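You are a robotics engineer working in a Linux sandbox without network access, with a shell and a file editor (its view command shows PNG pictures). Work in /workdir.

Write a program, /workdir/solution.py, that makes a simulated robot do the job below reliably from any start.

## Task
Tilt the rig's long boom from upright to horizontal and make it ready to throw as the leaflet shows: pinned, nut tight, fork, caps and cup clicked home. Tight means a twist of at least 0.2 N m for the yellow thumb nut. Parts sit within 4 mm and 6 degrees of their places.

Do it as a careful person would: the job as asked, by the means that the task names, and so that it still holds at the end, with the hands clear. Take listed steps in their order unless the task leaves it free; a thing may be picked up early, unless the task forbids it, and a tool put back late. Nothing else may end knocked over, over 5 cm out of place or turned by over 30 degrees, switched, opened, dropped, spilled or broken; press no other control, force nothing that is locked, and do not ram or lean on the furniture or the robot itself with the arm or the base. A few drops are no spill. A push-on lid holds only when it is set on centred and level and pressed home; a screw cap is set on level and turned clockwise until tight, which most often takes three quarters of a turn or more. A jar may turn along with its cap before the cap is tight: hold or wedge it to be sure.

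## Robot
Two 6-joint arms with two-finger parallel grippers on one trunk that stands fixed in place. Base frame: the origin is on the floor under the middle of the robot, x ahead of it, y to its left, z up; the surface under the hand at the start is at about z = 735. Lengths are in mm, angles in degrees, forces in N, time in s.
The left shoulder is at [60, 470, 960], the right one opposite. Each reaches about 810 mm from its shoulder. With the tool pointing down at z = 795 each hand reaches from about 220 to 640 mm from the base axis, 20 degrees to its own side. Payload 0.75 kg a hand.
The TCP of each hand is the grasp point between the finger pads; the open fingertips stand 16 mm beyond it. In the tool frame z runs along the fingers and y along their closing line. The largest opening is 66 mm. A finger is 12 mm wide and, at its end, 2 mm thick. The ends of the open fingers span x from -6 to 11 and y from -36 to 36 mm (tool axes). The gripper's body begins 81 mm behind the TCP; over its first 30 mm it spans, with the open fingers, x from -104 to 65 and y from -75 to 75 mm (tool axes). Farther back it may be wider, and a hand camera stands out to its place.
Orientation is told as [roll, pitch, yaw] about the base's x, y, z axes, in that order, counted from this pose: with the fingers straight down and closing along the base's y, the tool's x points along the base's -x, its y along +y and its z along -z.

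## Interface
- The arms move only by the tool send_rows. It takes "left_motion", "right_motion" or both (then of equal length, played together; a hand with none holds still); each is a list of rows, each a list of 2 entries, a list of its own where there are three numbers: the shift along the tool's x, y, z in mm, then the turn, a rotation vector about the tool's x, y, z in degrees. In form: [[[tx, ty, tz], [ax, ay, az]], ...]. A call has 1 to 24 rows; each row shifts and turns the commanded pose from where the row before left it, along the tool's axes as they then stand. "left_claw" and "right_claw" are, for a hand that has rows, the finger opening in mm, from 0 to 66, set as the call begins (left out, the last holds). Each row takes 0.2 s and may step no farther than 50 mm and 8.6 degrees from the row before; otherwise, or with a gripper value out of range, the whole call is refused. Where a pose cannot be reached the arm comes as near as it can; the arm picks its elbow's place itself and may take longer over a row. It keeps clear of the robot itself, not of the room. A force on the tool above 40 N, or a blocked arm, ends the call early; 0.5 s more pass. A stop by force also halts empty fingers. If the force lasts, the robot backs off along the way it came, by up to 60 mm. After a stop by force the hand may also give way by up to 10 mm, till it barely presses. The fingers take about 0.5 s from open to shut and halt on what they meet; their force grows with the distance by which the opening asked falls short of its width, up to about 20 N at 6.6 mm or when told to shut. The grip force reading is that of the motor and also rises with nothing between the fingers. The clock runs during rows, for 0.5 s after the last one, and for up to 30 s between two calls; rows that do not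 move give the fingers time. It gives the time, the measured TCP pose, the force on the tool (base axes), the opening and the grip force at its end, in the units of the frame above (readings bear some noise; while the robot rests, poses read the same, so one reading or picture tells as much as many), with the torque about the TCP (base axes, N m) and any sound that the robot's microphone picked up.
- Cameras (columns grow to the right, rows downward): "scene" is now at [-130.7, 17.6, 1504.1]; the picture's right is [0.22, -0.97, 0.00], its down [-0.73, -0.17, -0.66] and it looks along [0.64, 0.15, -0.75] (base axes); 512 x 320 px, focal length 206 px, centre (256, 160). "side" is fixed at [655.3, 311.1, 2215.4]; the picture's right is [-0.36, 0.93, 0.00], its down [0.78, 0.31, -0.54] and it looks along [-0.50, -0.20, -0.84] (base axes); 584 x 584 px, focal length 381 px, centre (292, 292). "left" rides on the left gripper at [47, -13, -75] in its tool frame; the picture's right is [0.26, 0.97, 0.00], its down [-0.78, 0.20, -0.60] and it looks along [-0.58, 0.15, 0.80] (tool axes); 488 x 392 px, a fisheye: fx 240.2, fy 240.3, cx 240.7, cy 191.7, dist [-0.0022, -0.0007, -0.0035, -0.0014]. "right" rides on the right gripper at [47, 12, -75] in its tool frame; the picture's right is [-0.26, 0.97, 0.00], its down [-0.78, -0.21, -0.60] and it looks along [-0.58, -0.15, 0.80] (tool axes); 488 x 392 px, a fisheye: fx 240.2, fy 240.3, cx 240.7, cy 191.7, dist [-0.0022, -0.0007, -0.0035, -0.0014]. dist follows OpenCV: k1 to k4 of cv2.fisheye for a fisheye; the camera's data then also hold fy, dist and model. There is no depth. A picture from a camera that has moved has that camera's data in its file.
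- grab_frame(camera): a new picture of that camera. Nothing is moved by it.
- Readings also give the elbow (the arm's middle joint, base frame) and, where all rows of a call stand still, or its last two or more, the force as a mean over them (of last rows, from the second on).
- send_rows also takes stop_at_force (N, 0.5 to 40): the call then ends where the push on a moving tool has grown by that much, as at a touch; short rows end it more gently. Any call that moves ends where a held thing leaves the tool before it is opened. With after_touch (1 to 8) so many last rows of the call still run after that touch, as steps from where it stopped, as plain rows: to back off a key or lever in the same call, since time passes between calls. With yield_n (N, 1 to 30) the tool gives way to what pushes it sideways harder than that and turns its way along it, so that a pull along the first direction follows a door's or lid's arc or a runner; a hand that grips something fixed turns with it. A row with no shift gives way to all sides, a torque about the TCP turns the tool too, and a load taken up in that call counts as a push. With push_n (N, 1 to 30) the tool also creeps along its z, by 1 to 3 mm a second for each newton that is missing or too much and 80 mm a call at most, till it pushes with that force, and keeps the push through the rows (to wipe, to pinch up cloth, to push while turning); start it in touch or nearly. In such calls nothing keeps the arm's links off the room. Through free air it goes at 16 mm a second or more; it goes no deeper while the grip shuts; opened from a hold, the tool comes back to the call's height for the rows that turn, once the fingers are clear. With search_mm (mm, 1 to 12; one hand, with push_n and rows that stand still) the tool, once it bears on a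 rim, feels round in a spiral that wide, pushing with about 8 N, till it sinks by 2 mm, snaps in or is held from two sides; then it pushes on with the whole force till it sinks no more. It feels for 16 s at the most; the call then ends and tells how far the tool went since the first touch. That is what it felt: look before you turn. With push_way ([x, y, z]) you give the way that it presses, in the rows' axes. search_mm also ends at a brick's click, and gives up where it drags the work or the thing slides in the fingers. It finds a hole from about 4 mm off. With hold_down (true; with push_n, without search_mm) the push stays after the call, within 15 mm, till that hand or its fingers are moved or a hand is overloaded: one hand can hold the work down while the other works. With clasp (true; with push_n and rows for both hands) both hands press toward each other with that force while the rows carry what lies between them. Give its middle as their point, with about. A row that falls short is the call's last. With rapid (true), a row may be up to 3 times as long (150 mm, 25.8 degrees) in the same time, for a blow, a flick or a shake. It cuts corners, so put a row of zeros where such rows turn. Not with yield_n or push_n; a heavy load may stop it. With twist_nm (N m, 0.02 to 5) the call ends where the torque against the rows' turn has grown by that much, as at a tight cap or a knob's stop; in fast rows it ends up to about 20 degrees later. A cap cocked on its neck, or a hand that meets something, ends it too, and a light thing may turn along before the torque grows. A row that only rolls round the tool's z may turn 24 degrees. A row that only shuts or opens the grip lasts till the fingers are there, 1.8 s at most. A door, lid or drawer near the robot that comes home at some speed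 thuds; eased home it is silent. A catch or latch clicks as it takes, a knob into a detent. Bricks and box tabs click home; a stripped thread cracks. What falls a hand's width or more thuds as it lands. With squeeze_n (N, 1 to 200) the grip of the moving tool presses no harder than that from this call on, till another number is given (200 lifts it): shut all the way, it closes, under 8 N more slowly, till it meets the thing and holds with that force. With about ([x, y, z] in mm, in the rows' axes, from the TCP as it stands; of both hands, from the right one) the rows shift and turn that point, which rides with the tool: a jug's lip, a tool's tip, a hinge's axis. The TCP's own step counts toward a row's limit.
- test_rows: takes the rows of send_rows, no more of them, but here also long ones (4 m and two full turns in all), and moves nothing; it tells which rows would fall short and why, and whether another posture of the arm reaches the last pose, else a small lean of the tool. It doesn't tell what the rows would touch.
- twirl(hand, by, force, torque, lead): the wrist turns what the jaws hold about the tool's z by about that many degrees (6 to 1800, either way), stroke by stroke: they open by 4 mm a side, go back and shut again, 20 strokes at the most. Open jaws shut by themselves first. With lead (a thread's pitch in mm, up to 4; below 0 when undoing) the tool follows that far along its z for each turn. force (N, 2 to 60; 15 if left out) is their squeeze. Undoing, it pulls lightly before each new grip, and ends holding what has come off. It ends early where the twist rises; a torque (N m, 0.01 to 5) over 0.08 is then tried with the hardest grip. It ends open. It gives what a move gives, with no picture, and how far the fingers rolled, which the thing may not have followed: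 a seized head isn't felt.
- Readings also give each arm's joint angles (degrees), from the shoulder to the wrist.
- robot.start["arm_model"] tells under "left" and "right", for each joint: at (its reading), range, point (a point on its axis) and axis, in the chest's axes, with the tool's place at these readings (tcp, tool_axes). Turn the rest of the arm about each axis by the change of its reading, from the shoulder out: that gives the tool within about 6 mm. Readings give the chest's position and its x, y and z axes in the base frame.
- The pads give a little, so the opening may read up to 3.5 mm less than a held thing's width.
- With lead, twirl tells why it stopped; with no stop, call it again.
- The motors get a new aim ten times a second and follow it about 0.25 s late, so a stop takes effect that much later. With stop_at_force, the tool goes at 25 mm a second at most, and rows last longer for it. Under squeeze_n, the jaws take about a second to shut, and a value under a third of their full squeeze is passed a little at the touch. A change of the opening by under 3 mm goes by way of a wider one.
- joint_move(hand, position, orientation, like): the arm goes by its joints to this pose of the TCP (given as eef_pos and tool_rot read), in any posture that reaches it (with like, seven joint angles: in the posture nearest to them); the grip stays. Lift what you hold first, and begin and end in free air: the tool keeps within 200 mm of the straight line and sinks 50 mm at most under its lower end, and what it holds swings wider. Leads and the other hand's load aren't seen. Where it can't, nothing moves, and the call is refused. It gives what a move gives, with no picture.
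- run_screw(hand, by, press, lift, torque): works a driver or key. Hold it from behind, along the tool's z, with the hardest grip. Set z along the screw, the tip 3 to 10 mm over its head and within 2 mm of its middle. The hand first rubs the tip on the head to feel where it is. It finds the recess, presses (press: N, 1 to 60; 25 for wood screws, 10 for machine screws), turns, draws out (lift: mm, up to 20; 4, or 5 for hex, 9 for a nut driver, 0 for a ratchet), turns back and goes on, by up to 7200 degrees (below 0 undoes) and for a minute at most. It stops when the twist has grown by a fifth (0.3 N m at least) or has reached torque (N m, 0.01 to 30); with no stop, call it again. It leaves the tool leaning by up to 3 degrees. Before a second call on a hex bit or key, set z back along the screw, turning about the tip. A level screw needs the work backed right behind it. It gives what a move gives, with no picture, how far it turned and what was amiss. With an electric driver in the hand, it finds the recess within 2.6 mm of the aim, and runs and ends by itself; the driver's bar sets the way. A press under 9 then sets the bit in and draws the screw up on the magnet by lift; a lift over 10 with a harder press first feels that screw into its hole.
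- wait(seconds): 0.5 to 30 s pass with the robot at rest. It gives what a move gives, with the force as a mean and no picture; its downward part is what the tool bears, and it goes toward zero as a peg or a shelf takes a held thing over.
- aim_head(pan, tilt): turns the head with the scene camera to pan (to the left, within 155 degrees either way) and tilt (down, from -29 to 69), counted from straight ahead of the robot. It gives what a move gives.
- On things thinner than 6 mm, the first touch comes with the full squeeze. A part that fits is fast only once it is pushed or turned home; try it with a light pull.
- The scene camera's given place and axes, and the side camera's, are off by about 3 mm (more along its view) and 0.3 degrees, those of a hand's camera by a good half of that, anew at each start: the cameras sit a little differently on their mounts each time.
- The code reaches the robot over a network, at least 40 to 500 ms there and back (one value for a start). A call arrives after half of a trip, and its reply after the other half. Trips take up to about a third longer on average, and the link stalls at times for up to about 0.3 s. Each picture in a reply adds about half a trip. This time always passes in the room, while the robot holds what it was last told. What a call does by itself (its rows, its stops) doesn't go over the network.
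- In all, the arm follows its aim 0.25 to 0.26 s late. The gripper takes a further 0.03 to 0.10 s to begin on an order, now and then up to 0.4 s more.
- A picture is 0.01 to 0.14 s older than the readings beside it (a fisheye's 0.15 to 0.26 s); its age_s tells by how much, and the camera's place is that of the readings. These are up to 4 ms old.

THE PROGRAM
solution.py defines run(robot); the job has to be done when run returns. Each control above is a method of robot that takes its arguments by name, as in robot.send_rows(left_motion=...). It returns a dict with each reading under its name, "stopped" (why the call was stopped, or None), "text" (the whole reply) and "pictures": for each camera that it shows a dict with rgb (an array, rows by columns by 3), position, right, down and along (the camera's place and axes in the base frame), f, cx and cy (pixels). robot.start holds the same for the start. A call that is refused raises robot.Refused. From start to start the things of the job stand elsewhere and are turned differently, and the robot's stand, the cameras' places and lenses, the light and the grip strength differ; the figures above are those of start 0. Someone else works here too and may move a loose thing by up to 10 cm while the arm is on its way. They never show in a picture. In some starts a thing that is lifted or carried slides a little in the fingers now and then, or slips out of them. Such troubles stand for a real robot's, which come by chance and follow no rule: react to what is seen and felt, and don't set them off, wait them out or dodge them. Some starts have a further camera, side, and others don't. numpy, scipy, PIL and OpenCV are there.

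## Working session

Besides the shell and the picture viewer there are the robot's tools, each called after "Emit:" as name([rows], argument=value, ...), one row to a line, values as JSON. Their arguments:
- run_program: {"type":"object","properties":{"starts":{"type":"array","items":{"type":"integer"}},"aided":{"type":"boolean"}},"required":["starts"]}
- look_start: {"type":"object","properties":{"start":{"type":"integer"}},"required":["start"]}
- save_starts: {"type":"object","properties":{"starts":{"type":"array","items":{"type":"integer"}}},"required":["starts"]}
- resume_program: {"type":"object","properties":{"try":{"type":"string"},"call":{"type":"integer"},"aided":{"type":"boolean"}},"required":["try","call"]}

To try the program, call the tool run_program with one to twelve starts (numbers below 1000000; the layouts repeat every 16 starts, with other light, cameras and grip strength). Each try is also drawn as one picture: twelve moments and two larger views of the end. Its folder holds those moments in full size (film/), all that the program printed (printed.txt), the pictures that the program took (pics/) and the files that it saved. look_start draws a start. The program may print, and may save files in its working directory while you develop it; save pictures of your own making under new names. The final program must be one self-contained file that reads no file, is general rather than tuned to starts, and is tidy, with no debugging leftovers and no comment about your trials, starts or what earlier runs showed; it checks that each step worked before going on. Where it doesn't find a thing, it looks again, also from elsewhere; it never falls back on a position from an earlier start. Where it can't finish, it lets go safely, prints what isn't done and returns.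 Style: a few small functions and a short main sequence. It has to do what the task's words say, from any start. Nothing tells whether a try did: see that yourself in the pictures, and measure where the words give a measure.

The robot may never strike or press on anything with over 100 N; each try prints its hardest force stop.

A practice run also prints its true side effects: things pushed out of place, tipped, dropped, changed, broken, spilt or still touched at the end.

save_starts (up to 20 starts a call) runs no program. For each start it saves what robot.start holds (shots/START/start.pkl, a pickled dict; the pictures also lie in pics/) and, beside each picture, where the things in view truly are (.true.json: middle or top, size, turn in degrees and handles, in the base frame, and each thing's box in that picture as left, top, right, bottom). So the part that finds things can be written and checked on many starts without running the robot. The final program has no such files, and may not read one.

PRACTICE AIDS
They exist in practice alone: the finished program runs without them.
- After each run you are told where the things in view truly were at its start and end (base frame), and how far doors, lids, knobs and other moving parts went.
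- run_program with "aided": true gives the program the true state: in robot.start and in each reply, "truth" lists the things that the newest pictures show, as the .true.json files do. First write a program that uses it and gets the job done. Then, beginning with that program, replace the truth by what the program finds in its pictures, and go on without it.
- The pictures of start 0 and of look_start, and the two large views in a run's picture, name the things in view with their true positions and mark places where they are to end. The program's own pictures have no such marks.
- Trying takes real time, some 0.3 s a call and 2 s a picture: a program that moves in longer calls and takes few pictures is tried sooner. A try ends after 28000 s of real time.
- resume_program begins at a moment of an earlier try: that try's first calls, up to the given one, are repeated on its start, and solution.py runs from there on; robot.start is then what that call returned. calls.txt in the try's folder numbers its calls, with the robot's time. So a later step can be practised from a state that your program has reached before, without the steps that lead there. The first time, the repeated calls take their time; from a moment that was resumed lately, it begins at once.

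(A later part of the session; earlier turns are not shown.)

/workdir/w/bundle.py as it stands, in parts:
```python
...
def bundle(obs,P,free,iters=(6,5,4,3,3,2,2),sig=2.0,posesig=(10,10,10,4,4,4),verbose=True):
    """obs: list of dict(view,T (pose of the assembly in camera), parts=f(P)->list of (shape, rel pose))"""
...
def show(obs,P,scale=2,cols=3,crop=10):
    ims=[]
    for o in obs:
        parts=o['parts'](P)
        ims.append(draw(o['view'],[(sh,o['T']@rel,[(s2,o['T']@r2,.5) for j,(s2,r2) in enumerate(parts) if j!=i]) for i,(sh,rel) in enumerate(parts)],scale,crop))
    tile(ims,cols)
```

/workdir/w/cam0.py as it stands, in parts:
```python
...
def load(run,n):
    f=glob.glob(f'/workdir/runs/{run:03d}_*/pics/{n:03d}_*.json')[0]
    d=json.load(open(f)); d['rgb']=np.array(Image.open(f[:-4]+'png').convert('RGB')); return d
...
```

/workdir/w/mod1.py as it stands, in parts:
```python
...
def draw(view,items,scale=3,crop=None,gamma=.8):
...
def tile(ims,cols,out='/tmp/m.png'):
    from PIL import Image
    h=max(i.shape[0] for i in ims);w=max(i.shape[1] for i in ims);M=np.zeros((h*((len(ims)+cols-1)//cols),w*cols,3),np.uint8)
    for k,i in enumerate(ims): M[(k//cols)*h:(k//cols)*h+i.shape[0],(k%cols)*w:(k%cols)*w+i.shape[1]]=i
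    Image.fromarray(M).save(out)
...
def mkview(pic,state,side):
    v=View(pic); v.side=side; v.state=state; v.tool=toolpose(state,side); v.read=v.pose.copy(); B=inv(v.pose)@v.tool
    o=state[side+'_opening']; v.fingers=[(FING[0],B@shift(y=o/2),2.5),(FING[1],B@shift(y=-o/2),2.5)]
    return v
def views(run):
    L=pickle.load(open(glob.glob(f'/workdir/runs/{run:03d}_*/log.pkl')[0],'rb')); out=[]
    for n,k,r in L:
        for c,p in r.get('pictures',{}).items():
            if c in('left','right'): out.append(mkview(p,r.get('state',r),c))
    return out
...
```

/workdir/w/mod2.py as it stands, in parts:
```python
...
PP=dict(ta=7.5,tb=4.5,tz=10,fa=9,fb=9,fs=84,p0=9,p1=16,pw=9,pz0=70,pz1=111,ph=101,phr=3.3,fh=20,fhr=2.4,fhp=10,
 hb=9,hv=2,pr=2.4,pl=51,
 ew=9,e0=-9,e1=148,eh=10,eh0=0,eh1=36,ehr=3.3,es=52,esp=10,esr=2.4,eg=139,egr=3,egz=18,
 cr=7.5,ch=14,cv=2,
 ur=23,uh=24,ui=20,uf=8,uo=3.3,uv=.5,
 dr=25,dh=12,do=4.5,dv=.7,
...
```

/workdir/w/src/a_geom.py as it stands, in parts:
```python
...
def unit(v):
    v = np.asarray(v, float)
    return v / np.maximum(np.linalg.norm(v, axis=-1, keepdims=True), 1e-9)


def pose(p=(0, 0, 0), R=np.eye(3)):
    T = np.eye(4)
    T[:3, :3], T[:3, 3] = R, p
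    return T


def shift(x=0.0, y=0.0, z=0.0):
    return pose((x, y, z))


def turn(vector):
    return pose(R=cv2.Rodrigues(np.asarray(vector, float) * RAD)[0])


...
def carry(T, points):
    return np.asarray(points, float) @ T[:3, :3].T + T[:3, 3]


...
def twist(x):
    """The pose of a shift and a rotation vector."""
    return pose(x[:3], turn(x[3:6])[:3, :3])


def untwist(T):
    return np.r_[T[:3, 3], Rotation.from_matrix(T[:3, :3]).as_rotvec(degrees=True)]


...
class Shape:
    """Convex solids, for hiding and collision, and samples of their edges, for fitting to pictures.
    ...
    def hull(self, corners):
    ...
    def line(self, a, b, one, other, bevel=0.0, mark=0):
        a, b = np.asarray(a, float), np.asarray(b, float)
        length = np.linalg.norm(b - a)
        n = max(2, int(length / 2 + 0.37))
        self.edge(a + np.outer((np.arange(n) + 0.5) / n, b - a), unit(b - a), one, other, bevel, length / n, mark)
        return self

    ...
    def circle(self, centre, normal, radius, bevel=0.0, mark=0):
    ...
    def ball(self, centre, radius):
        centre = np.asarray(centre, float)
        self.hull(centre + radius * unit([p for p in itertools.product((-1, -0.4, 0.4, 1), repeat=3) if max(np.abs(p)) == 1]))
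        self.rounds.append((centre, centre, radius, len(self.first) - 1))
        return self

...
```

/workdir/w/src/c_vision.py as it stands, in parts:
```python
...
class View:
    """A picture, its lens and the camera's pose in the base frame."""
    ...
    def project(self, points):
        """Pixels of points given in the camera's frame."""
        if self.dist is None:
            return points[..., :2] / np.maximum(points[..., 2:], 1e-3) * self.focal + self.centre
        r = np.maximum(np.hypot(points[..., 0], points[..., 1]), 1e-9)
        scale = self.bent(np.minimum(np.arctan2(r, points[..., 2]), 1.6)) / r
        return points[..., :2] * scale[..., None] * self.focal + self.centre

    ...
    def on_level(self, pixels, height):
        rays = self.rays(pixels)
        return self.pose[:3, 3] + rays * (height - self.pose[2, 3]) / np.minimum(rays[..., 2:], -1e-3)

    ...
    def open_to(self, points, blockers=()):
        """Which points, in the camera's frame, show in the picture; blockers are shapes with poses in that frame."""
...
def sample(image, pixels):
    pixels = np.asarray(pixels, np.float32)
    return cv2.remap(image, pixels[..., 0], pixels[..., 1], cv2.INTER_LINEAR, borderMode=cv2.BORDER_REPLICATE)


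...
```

View /tmp/m.png

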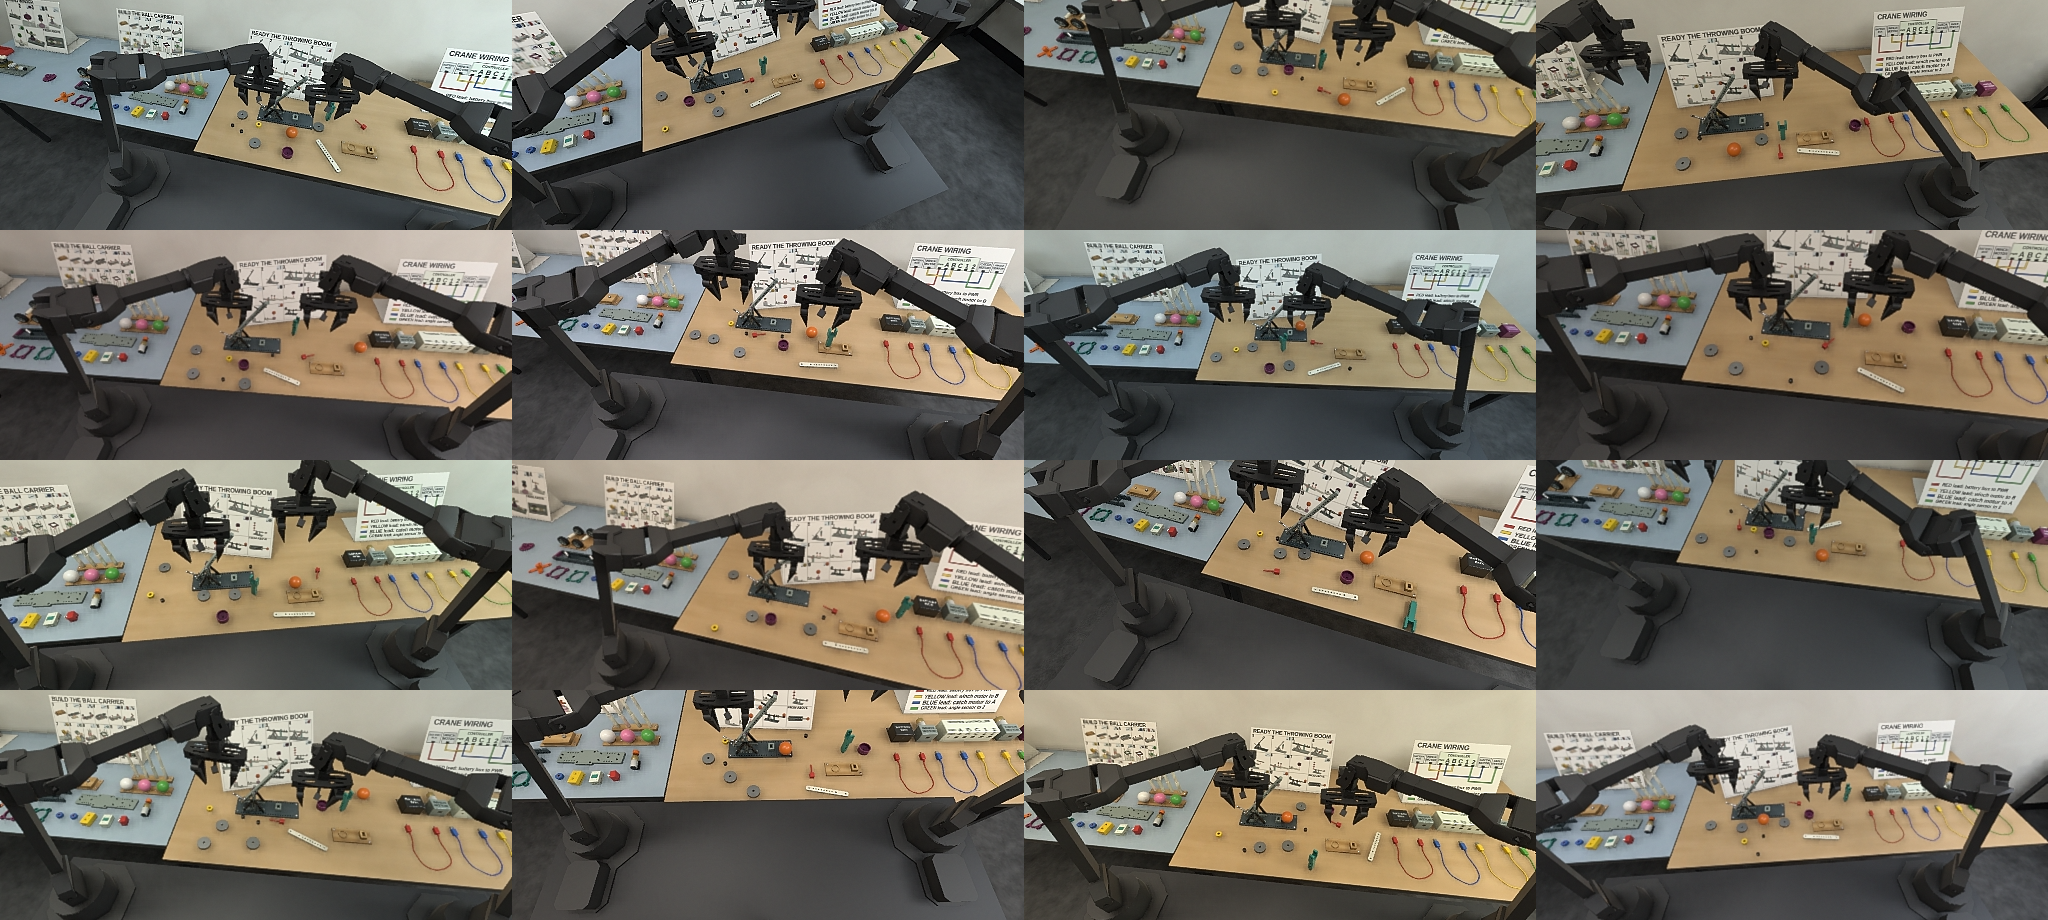

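View /tmp/m1.png

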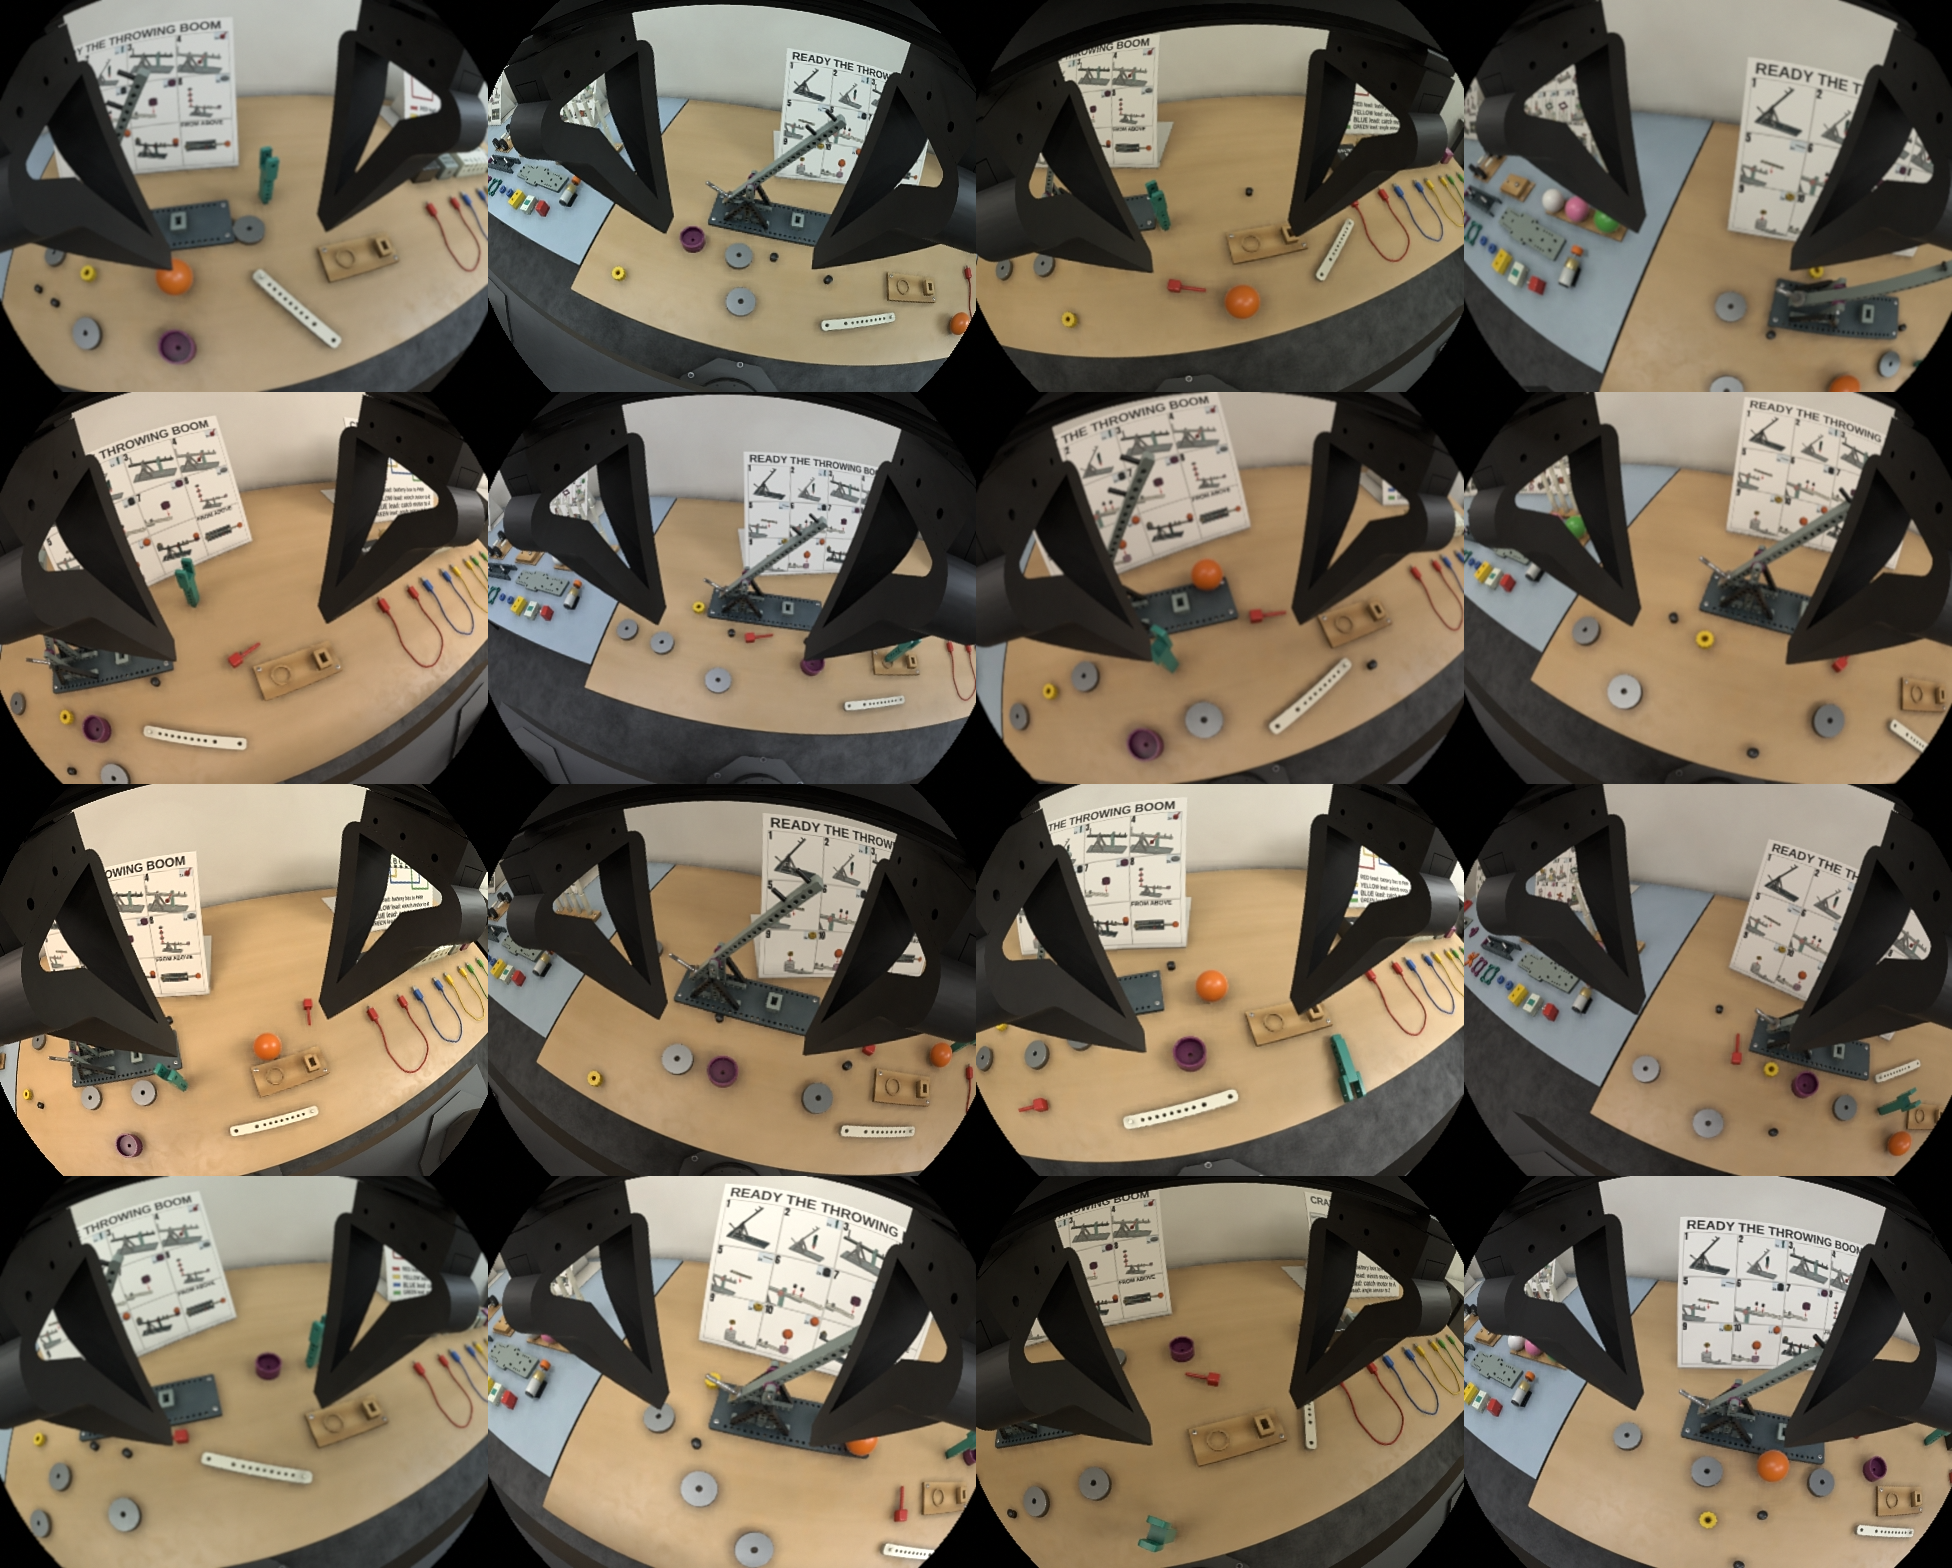

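```bash
cd /workdir/w; cat > /tmp/c1.py <<'EOF'
import sys; sys.path.insert(0,'/workdir/w')
from mod2 import *
np.set_printoptions(precision=2)
S={};im=np.full((900,900,3),255,np.uint8);im2=im.copy()
for s in range(16):
    st=pickle.load(open(f'/workdir/shots/{s}/start.pkl','rb'))
    if s==0: print({k:v for k,v in st['pictures']['left'].items() if k!='rgb'}); print([k for k in st])
    for c in ('left','right','scene'):
        T=json.load(open(f'/workdir/shots/{s}/pics/000_{c}.true.json'))['things']
        v=mkview(st['pictures'][c],st,c) if c!='scene' else View(st['pictures'][c])
        P=np.array([(x,y,735) for x in range(330,640,10) for y in range(-450,300,10)],float);Q=carry(inv(v.pose),P);Q=Q[v.open_to(Q)]
        col=sample(v.smooth,v.project(Q)[None])[0];col=col[(col[:,0]>col[:,2]*1.2)&(col[:,0]>60)];tab=np.median(col,0)
        L=np.log(v.smooth*(np.array([200,165,120])/tab)+12);F=np.dstack([L[...,0]-L[...,1],L[...,2]-L[...,1],L.mean(2)-np.log(170)])
        S.setdefault('table',[]).append(sample(F,v.project(Q)[None])[0][::20])
        if c=='scene':continue
        for t in T:
            if 'box' in t and t['name']!='rig boom':
                l,u,r,b=t['box'];f=F[u:b+1,l:r+1].reshape(-1,3)
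                if len(f)<30 or t['name'] not in ('trigger pin','boom extension','throwing ball','counterweight disc','fork post','locking cap','ball cup','yellow thumb nut'): continue
                d=np.linalg.norm((f-[.18,-.29,0])*[1,1,.3],axis=1);f=f[(d>.5*np.percentile(d,95))&((f[:,2]>-1.2)|(t['name'] in('locking cap','ball cup')))]
                if len(f)<5: continue
                S.setdefault(t['name'],[]).append(f[np.random.randint(len(f),size=30)])
cols=[(200,165,120),(255,0,0),(0,0,255),(0,160,0),(0,0,0),(255,0,255),(0,200,200),(230,200,0),(128,128,128)]
for (k,f),c in zip(S.items(),cols):
    f=np.vstack(f);print(k,c,len(f),np.percentile(f,10,axis=0),np.median(f,0),np.percentile(f,90,axis=0))
    for u,v,l in f: cv2.circle(im,(int(350+u*350),int(200-v*350)),1,c,-1);cv2.circle(im2,(int(450+(u-v)*200),int(200-l*350)),1,c,-1)
tile([im,im2],2)
EOF
python /tmp/c1.py
```

```text
{'position': array([ 285.3,  109. , 1069.2]), 'right': array([-0.26,  0.97,  0.01]), 'down': array([0.78, 0.2 , 0.59]), 'along': array([ 0.57,  0.16, -0.81]), 'f': 240.2, 'cx': 240.7, 'cy': 191.7, 'fy': 240.3, 'dist': array([-0., -0., -0., -0.]), 'model': 'fisheye', 'age_s': 0.18}
['stopped', 'text', 't', 'left_eef_pos', 'left_tool_rot', 'left_wrist_force', 'left_wrist_torque', 'left_opening', 'left_grasp_force', 'left_joint angles', 'left_elbow', 'right_eef_pos', 'right_tool_rot', 'right_wrist_force', 'right_wrist_torque', 'right_opening', 'right_grasp_force', 'right_joint angles', 'right_elbow', 'chest position', 'chest axes', 'head pan, tilt', 'pictures', 'arm_model']
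table (200, 165, 120) 4196 [ 0.01 -0.31 -0.64] [ 0.18 -0.29 -0.01] [ 0.2  -0.06  0.07]
throwing ball (255, 0, 0) 690 [ 0.54 -0.99 -0.78] [ 0.62 -0.77 -0.48] [ 0.68 -0.54 -0.26]
counterweight disc (0, 0, 255) 2460 [-0.   -0.15 -0.73] [ 0.02 -0.04 -0.18] [ 0.11 -0.01  0.08]
locking cap (0, 160, 0) 1470 [ 0.02 -0.33 -1.19] [ 0.12 -0.17 -0.87] [ 0.21 -0.03 -0.61]
ball cup (0, 0, 0) 750 [ 0.39  0.09 -1.26] [ 0.55  0.27 -0.85] [ 0.76  0.47 -0.55]
yellow thumb nut (255, 0, 255) 780 [ 0.17 -1.29 -0.62] [ 0.18 -1.03 -0.16] [ 0.24 -0.79 -0.01]
boom extension (0, 200, 200) 750 [ 0.03 -0.16 -0.19] [ 0.04 -0.11  0.28] [ 0.09 -0.09  0.41]
fork post (230, 200, 0) 690 [-0.67 -0.22 -1.  ] [-0.42 -0.15 -0.68] [-0.19 -0.09 -0.31]
trigger pin (128, 128, 128) 720 [ 0.54 -0.3  -0.83] [ 0.74 -0.18 -0.5 ] [ 0.96 -0.1  -0.35]
```

```bash
cd /workdir/w; cat > /tmp/f3.py <<'EOF'
import sys; sys.path.insert(0,'/workdir/w')
from mod2 import *
V=views(5); names=[0,0,3,6,8,10,13,16,18,22,24,27,29,31,34,37,40,42,45,47,49,53,55,58,60,62,65,67,71,73,75]
V=dict(zip(names,V)); ims=[]
for n in (37,40,42,45,47,49,53):
    v=V[n]; t=v.tool; tt=pose(t[:3,3]+[-1,1.2,0.5],turn([1.3,.6,-3.7])[:3,:3]@t[:3,:3]); v.pose=tt@inv(t)@v.read
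def px(p,s): return np.array([487,391])-np.array(p)/s
print('holder',V[42].on_level(px([(381,381),(577,271),(479,352),(352,390),(587,272),(500,480)],1.25),743),V[45].on_level(px([(1104-610,238),(1145-610,257),(1115-610,298)],1.25),743),V[42].on_level(px([(537,255),(506,256),(556,271),(568,251),(520,240)],1.25),757))
PP.update(hl=9,e0=-8,e1=149,es=54,esp=10,eg=140,eh=10,pr=2.7)
def pin(p):
    b=p['hb']; return Shape().box((-b,p['hl']),(-b,b),(-b,b),p['hv']).rod((p['hl'],0,0),(p['pl']-p['pr'],0,0),p['pr'],(None,None)).ball((p['pl']-p['pr'],0,0),p['pr'])
def do(f,lst,free,sig=(4,4,2,1,1,3),sc=4):
    parts=lambda p:[(f(p),np.eye(4))]; obs=[]
    for n,T in lst:
        v=V[n]; C=inv(v.pose)@T; S=f(PP)
        x,_,sh,am=fit([(v,S,lambda x:C@twist(x),lambda x:[])],sig,None,(6,4,3)); print(n,x.round(1),round(sh,2),round(am))
        obs.append(dict(view=v,T=C@twist(x),T0=C,parts=parts,sig=sig))
    P=bundle(obs,PP,free.split(),iters=(5,4,3,3,2,2))
    for o in obs: ims.append(draw(o['view'],[(f(P),o['T'],[])],sc,6))
def two(v,a,b,h):
    p,q=v.on_level(np.array([a,b]),h);print(p,q,np.linalg.norm(p-q));return pose(p)@turn([0,0,np.degrees(np.arctan2(*(q-p)[1::-1]))])
do(pin,[(37,two(V[37],px((827-585,1283-940),1.2),px((942-585,1251-940),1.2),744)),(40,two(V[40],px((1415-1170,1236-940),1.2),px((1520-1170,1252-940),1.2),744)),(42,two(V[42],px((249,406),1.25),px((311,325),1.25),744))],'hv pr pl hl')
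E=lambda v,a,b:two(v,px(a,1.25),px(b,1.25),745)@turn([0,0,90])@shift(z=-10)
T45=E(V[45],(1051-610,397),(841-610,321))
T47=E(V[47],(1595-1220,476),(1526-1220,330));T47=T47@shift(y=140-np.linalg.norm(V[47].on_level(px((1526-1220,330),1.25),745)[:2]-T47[:2,3]))
do(ext,[(45,T45),(47,T47),(49,E(V[49],(348,822-490),(80,813-490)))],'ew e0 e1 eh ehr es esp esr eg egr egz',sc=3)
tile(ims,3)
EOF
python /tmp/f3.py
```

```text
holder [[ 376.1 -195.   743. ]
 [ 329.3 -329.3  743. ]
 [ 355.6 -230.4  743. ]
 [ 380.4 -185.2  743. ]
 [ 322.2 -333.   743. ]
 [ 322.  -189.   743. ]] [[ 371.4 -191.   743. ]
 [ 355.8 -223.3  743. ]
 [ 325.8 -183.1  743. ]] [[ 354.7 -301.   757. ]
 [ 369.5 -287.7  757. ]
 [ 340.8 -290.3  757. ]
 [ 338.4 -320.2  757. ]
 [ 369.1 -313.6  757. ]]
[ 402.7 -162.2  744. ] [ 417.2 -207.9  744. ] 47.971093643302325
[ 395.9 -151.6  744. ] [ 419.4 -194.2  744. ] 48.68282688605828
[ 397.4 -153.8  744. ] [ 418.3 -196.1  744. ] 47.118280406189776
37 [-0.8 -0.7 -0.8  0.5 -0.7  1.3] 0.7 68
40 [ 0.4  0.9 -0.2  0.  -1.  -2. ] 0.7 68
42 [-1.9 -1.5  1.2  0.   0.5  1.7] 0.68 66
rms [0.2 0.2 0.2]
hv=3.39(0.34), pr=2.88(0.05), pl=51.25(0.60), hl=10.81(0.21)
[ 273.4 -129.1  745. ] [313.1 -26.2 745. ] 110.2448608610796
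[299.1 -63.3 745. ] [322.8  -1.7 745. ] 66.0578074917619
[ 273.6 -129.8  745. ] [320.6  -2.5 745. ] 135.66854448828923
45 [-3.3  2.2 -7.1 -0.5  5.   0.1] 0.73 155
47 [-0.2 -0.7 -1.4 -0.2  2.2 -0.3] 0.83 128
49 [ 0.7 -0.   1.2  1.   0.5 -1.1] 0.65 121
rms [0.3 0.3 0.3]
ew=8.68(0.08), e0=-9.48(0.43), e1=149.29(1.11), eh=10.24(0.26), ehr=3.23(0.09), es=51.17(0.38), esp=10.06(0.09), esr=2.59(0.05), eg=138.77(1.33), egr=3.15(0.22), egz=17.03(1.10)
```

View /tmp/m.png

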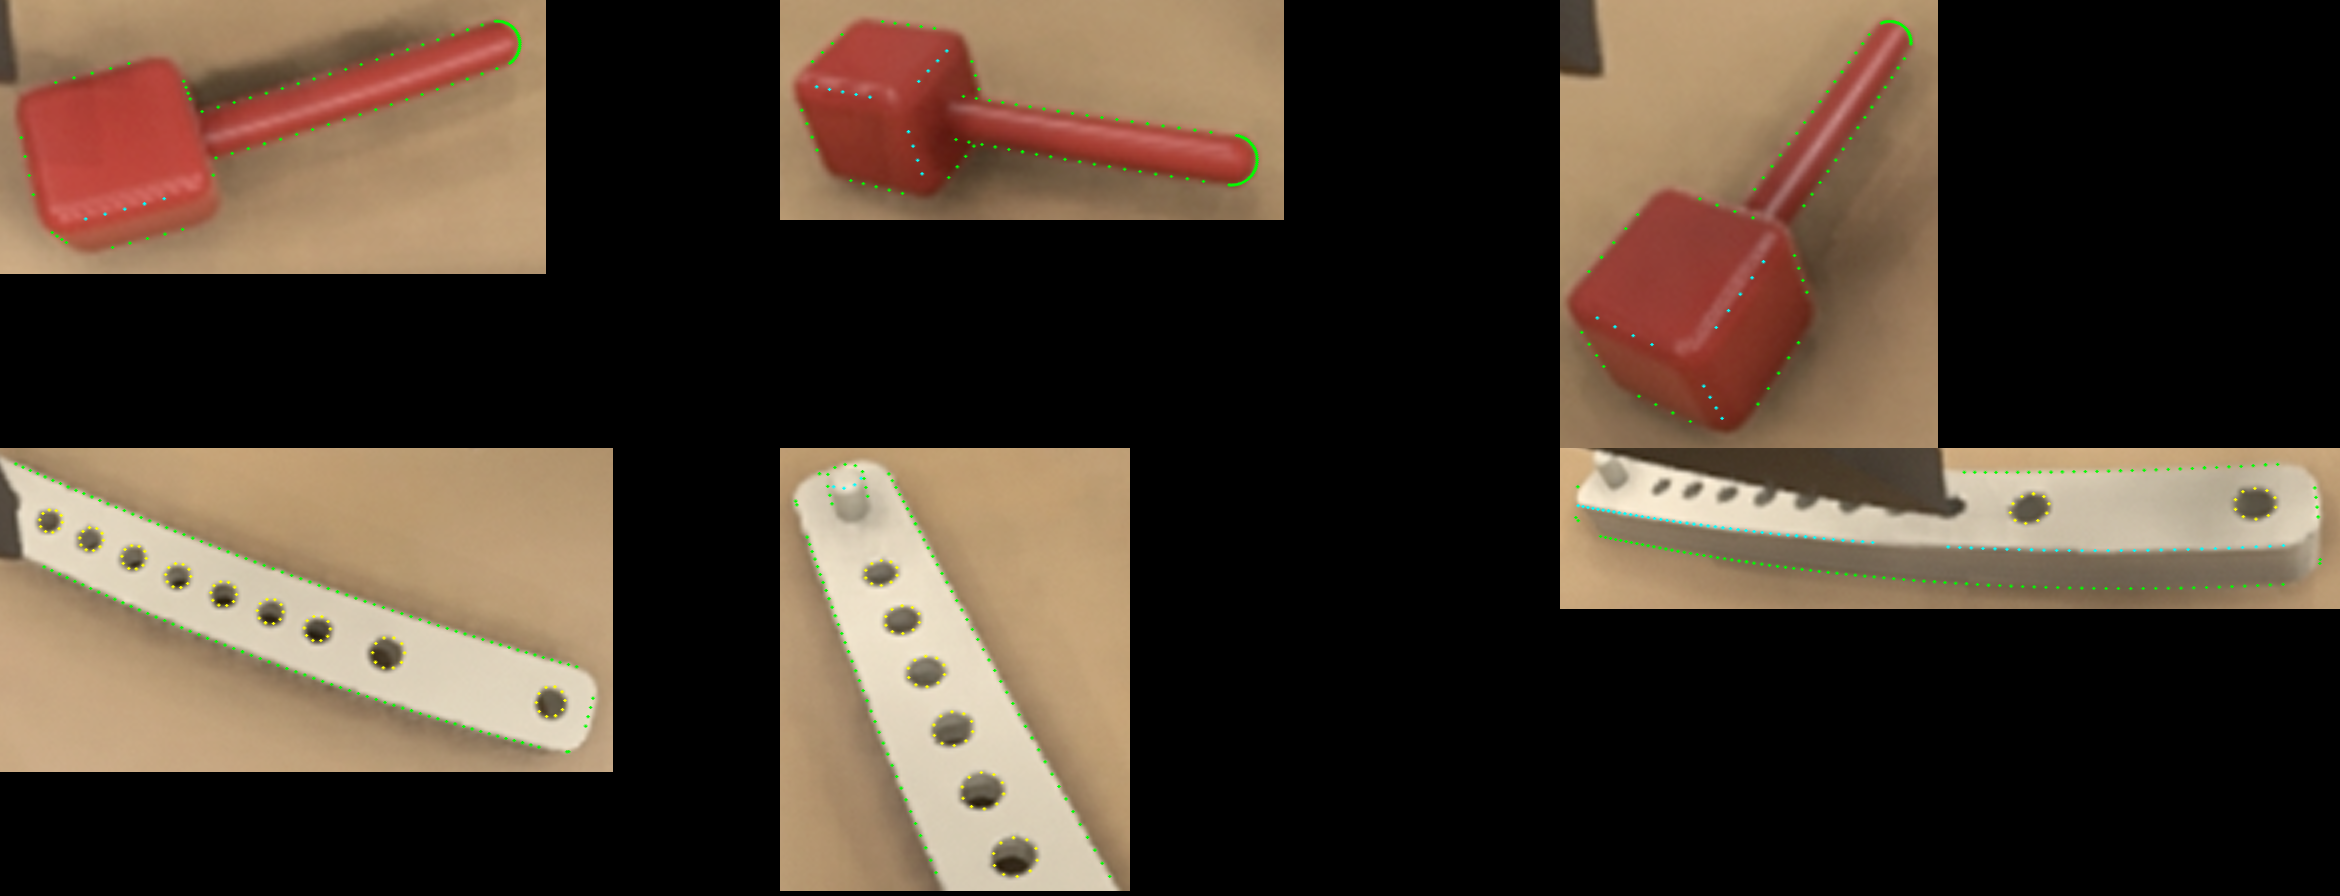

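```bash
cd /workdir/w; cat > /tmp/f4.py <<'EOF'
import sys; sys.path.insert(0,'/workdir/w')
from mod2 import *
FP=dict(xa=0,ya=0,xb=-25,yb=7,xc=10,yc=2,xd=18,yd=22,zt=15,xe=10,ye=0,xf=18,yf=5)
def fing(p,g):
    s=Shape(); m=np.array([1,g,1])
    fi,fb=np.array([p['xa'],p['ya'],p['zt']]),np.array([p['xb'],p['yb'],-56])
    no,nb=np.array([p['xc'],p['yc'],p['zt']]),np.array([p['xd'],p['yd'],-36])
    ni,nj=np.array([p['xe'],p['ye'],p['zt']]),np.array([p['xf'],p['yf'],-36])
    s.hull(np.array([(5,3,-20),(5,4,-20),(6,3,-20),(5,3,-21)])*m)
    L=lambda a,b,t0,t1,n1,n2:s.line((a+(b-a)*t0)*m,(a+(b-a)*t1)*m,unit(n1)*m,unit(n2)*m)
    L(fi,fb,.03,.85,(-.1,-1,.1),(-1,0,.35)); L(no,nb,.03,.8,(1,0,.16),(0,1,.4)); L(fi,ni,.1,.9,(0,-1,0),(0,0,1))
    return s
def mk(o): return lambda p:[(fing(p,1),shift(y=o/2)),(fing(p,-1),shift(y=-o/2))]
VV=[]
for s in range(16):
    st=pickle.load(open(f'/workdir/shots/{s}/start.pkl','rb'))
    for c in ('left','right'): VV.append(mkview(st['pictures'][c],st,c))
print(np.array([untwist(inv(v.tool)@v.pose) for v in VV[:8]]))
VV+=views(5)[-4:]
obs=[];M={66:mk(66)}
for v in VV:
    v.fingers=[];o=v.state[v.side+'_opening'];o=66 if o>65 else o;M.setdefault(o,mk(o));C=inv(v.pose)@v.tool
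    x=fit([(v,s,lambda x,r=r:C@twist(x)@r,lambda x:[]) for s,r in M[o](FP)],[2,2,2,.2,.2,.2],None,(14,8,5))[0]
    obs.append(dict(view=v,T=C@twist(x),T0=C,parts=M[o],sig=(1.6,1.6,1.6,.17,.17,.17)))
P=bundle(obs,FP,'xa ya xb yb xc yc xd yd zt'.split(),iters=(8,6,5,4,3,2,2))
print(np.array([untwist(inv(o['T0'])@o['T']) for o in obs]).T)
show(obs[:2]+obs[-4:],P,2,3,10)
EOF
python /tmp/f4.py
```

```text
[[ 47.9 -11.7 -74.3 -31.2 -24.   72.5]
 [ 47.6  13.  -74.7 -25.7 -33.3 100.8]
 [ 48.3 -12.4 -74.7 -31.  -24.   72.5]
 [ 47.8  12.9 -74.8 -25.6 -33.4 100.8]
 [ 47.8 -13.3 -74.6 -31.3 -23.9  72.5]
 [ 48.2  12.3 -74.8 -25.8 -33.3 100.8]
 [ 48.2 -12.1 -74.4 -31.2 -24.   72.4]
 [ 48.1  12.7 -74.9 -25.8 -33.3 100.8]]
rms [0.2 0.1 0.1 0.1 0.1 0.1 0.1 0.1 0.2 0.2 0.1 0.1 0.2 0.2 0.1 0.1 0.1 0.2 0.1 0.2 0.1 0.1 0.2 0.2 0.1 0.2 0.1 0.2 0.1 0.1 0.2 0.2 0.1 0.2 0.2 0.2]
xa=-1.18(0.29), ya=-0.11(0.08), xb=-27.39(0.38), yb=7.21(0.13), xc=8.16(0.28), yc=3.18(0.39), xd=18.77(0.30), yd=25.62(0.48), zt=16.38(0.30)
[[-1.2  1.1 -1.   0.7 -1.4 -0.4  0.9  1.5  1.  -0.  -1.2 -0.   0.3 -1.5  1.7  0.  -0.3  0.9 -0.7 -0.1  1.7 -0.7 -0.6  1.   1.8 -0.7 -0.5  1.   0.1 -1.8 -0.9
   2.2 -0.7 -1.1 -1.5 -2.2]
 [ 2.2  0.8 -2.1  0.2 -0.7  0.  -1.7  0.5  1.9 -0.4  2.2 -1.4 -0.7 -0.6 -1.  -0.7 -2.5 -2.1  0.9  1.   0.1  0.5 -1.3 -0.4  0.6  1.2  0.   1.3  1.3  0.2  0.3
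   0.6 -1.  -1.  -1.1 -1.7]
 [ 2.4 -2.7  2.7  1.2  3.   5.2 -1.3 -1.4  4.2 -0.6  2.1  0.2  0.2  0.4 -2.2 -0.  -1.6 -0.2  4.2  0.3 -1.1 -2.1 -2.1 -0.7 -2.7 -0.   0.5 -2.4  1.   2.7  0.8
  -3.8 -0.8 -0.2 -1.4 -1.1]
 [ 0.1  0.2  0.1  0.  -0.   0.   0.  -0.   0.1  0.1  0.   0.1  0.   0.  -0.  -0.1  0.1 -0.   0.2  0.1  0.  -0.  -0.   0.   0.   0.1 -0.1 -0.  -0.   0.1  0.1
  -0.1  0.1  0.1  0.1  0.1]
 [-0.   0.   0.   0.  -0.   0.  -0.1  0.  -0.1  0.   0.1  0.1 -0.1 -0.1 -0.  -0.1 -0.1 -0.  -0.   0.1  0.   0.   0.  -0.1  0.  -0.   0.   0.  -0.  -0.   0.1
   0.1  0.   0.1 -0.  -0. ]
 [-0.1 -0.1  0.   0.1 -0.1 -0.  -0.  -0.1 -0.  -0.1 -0.1 -0.1 -0.1  0.1 -0.1  0.1  0.  -0.1 -0.1 -0.1 -0.1 -0.  -0.  -0.  -0.  -0.   0.1 -0.  -0.1 -0.1  0.1
  -0.  -0.1 -0.1 -0.1 -0. ]]
```

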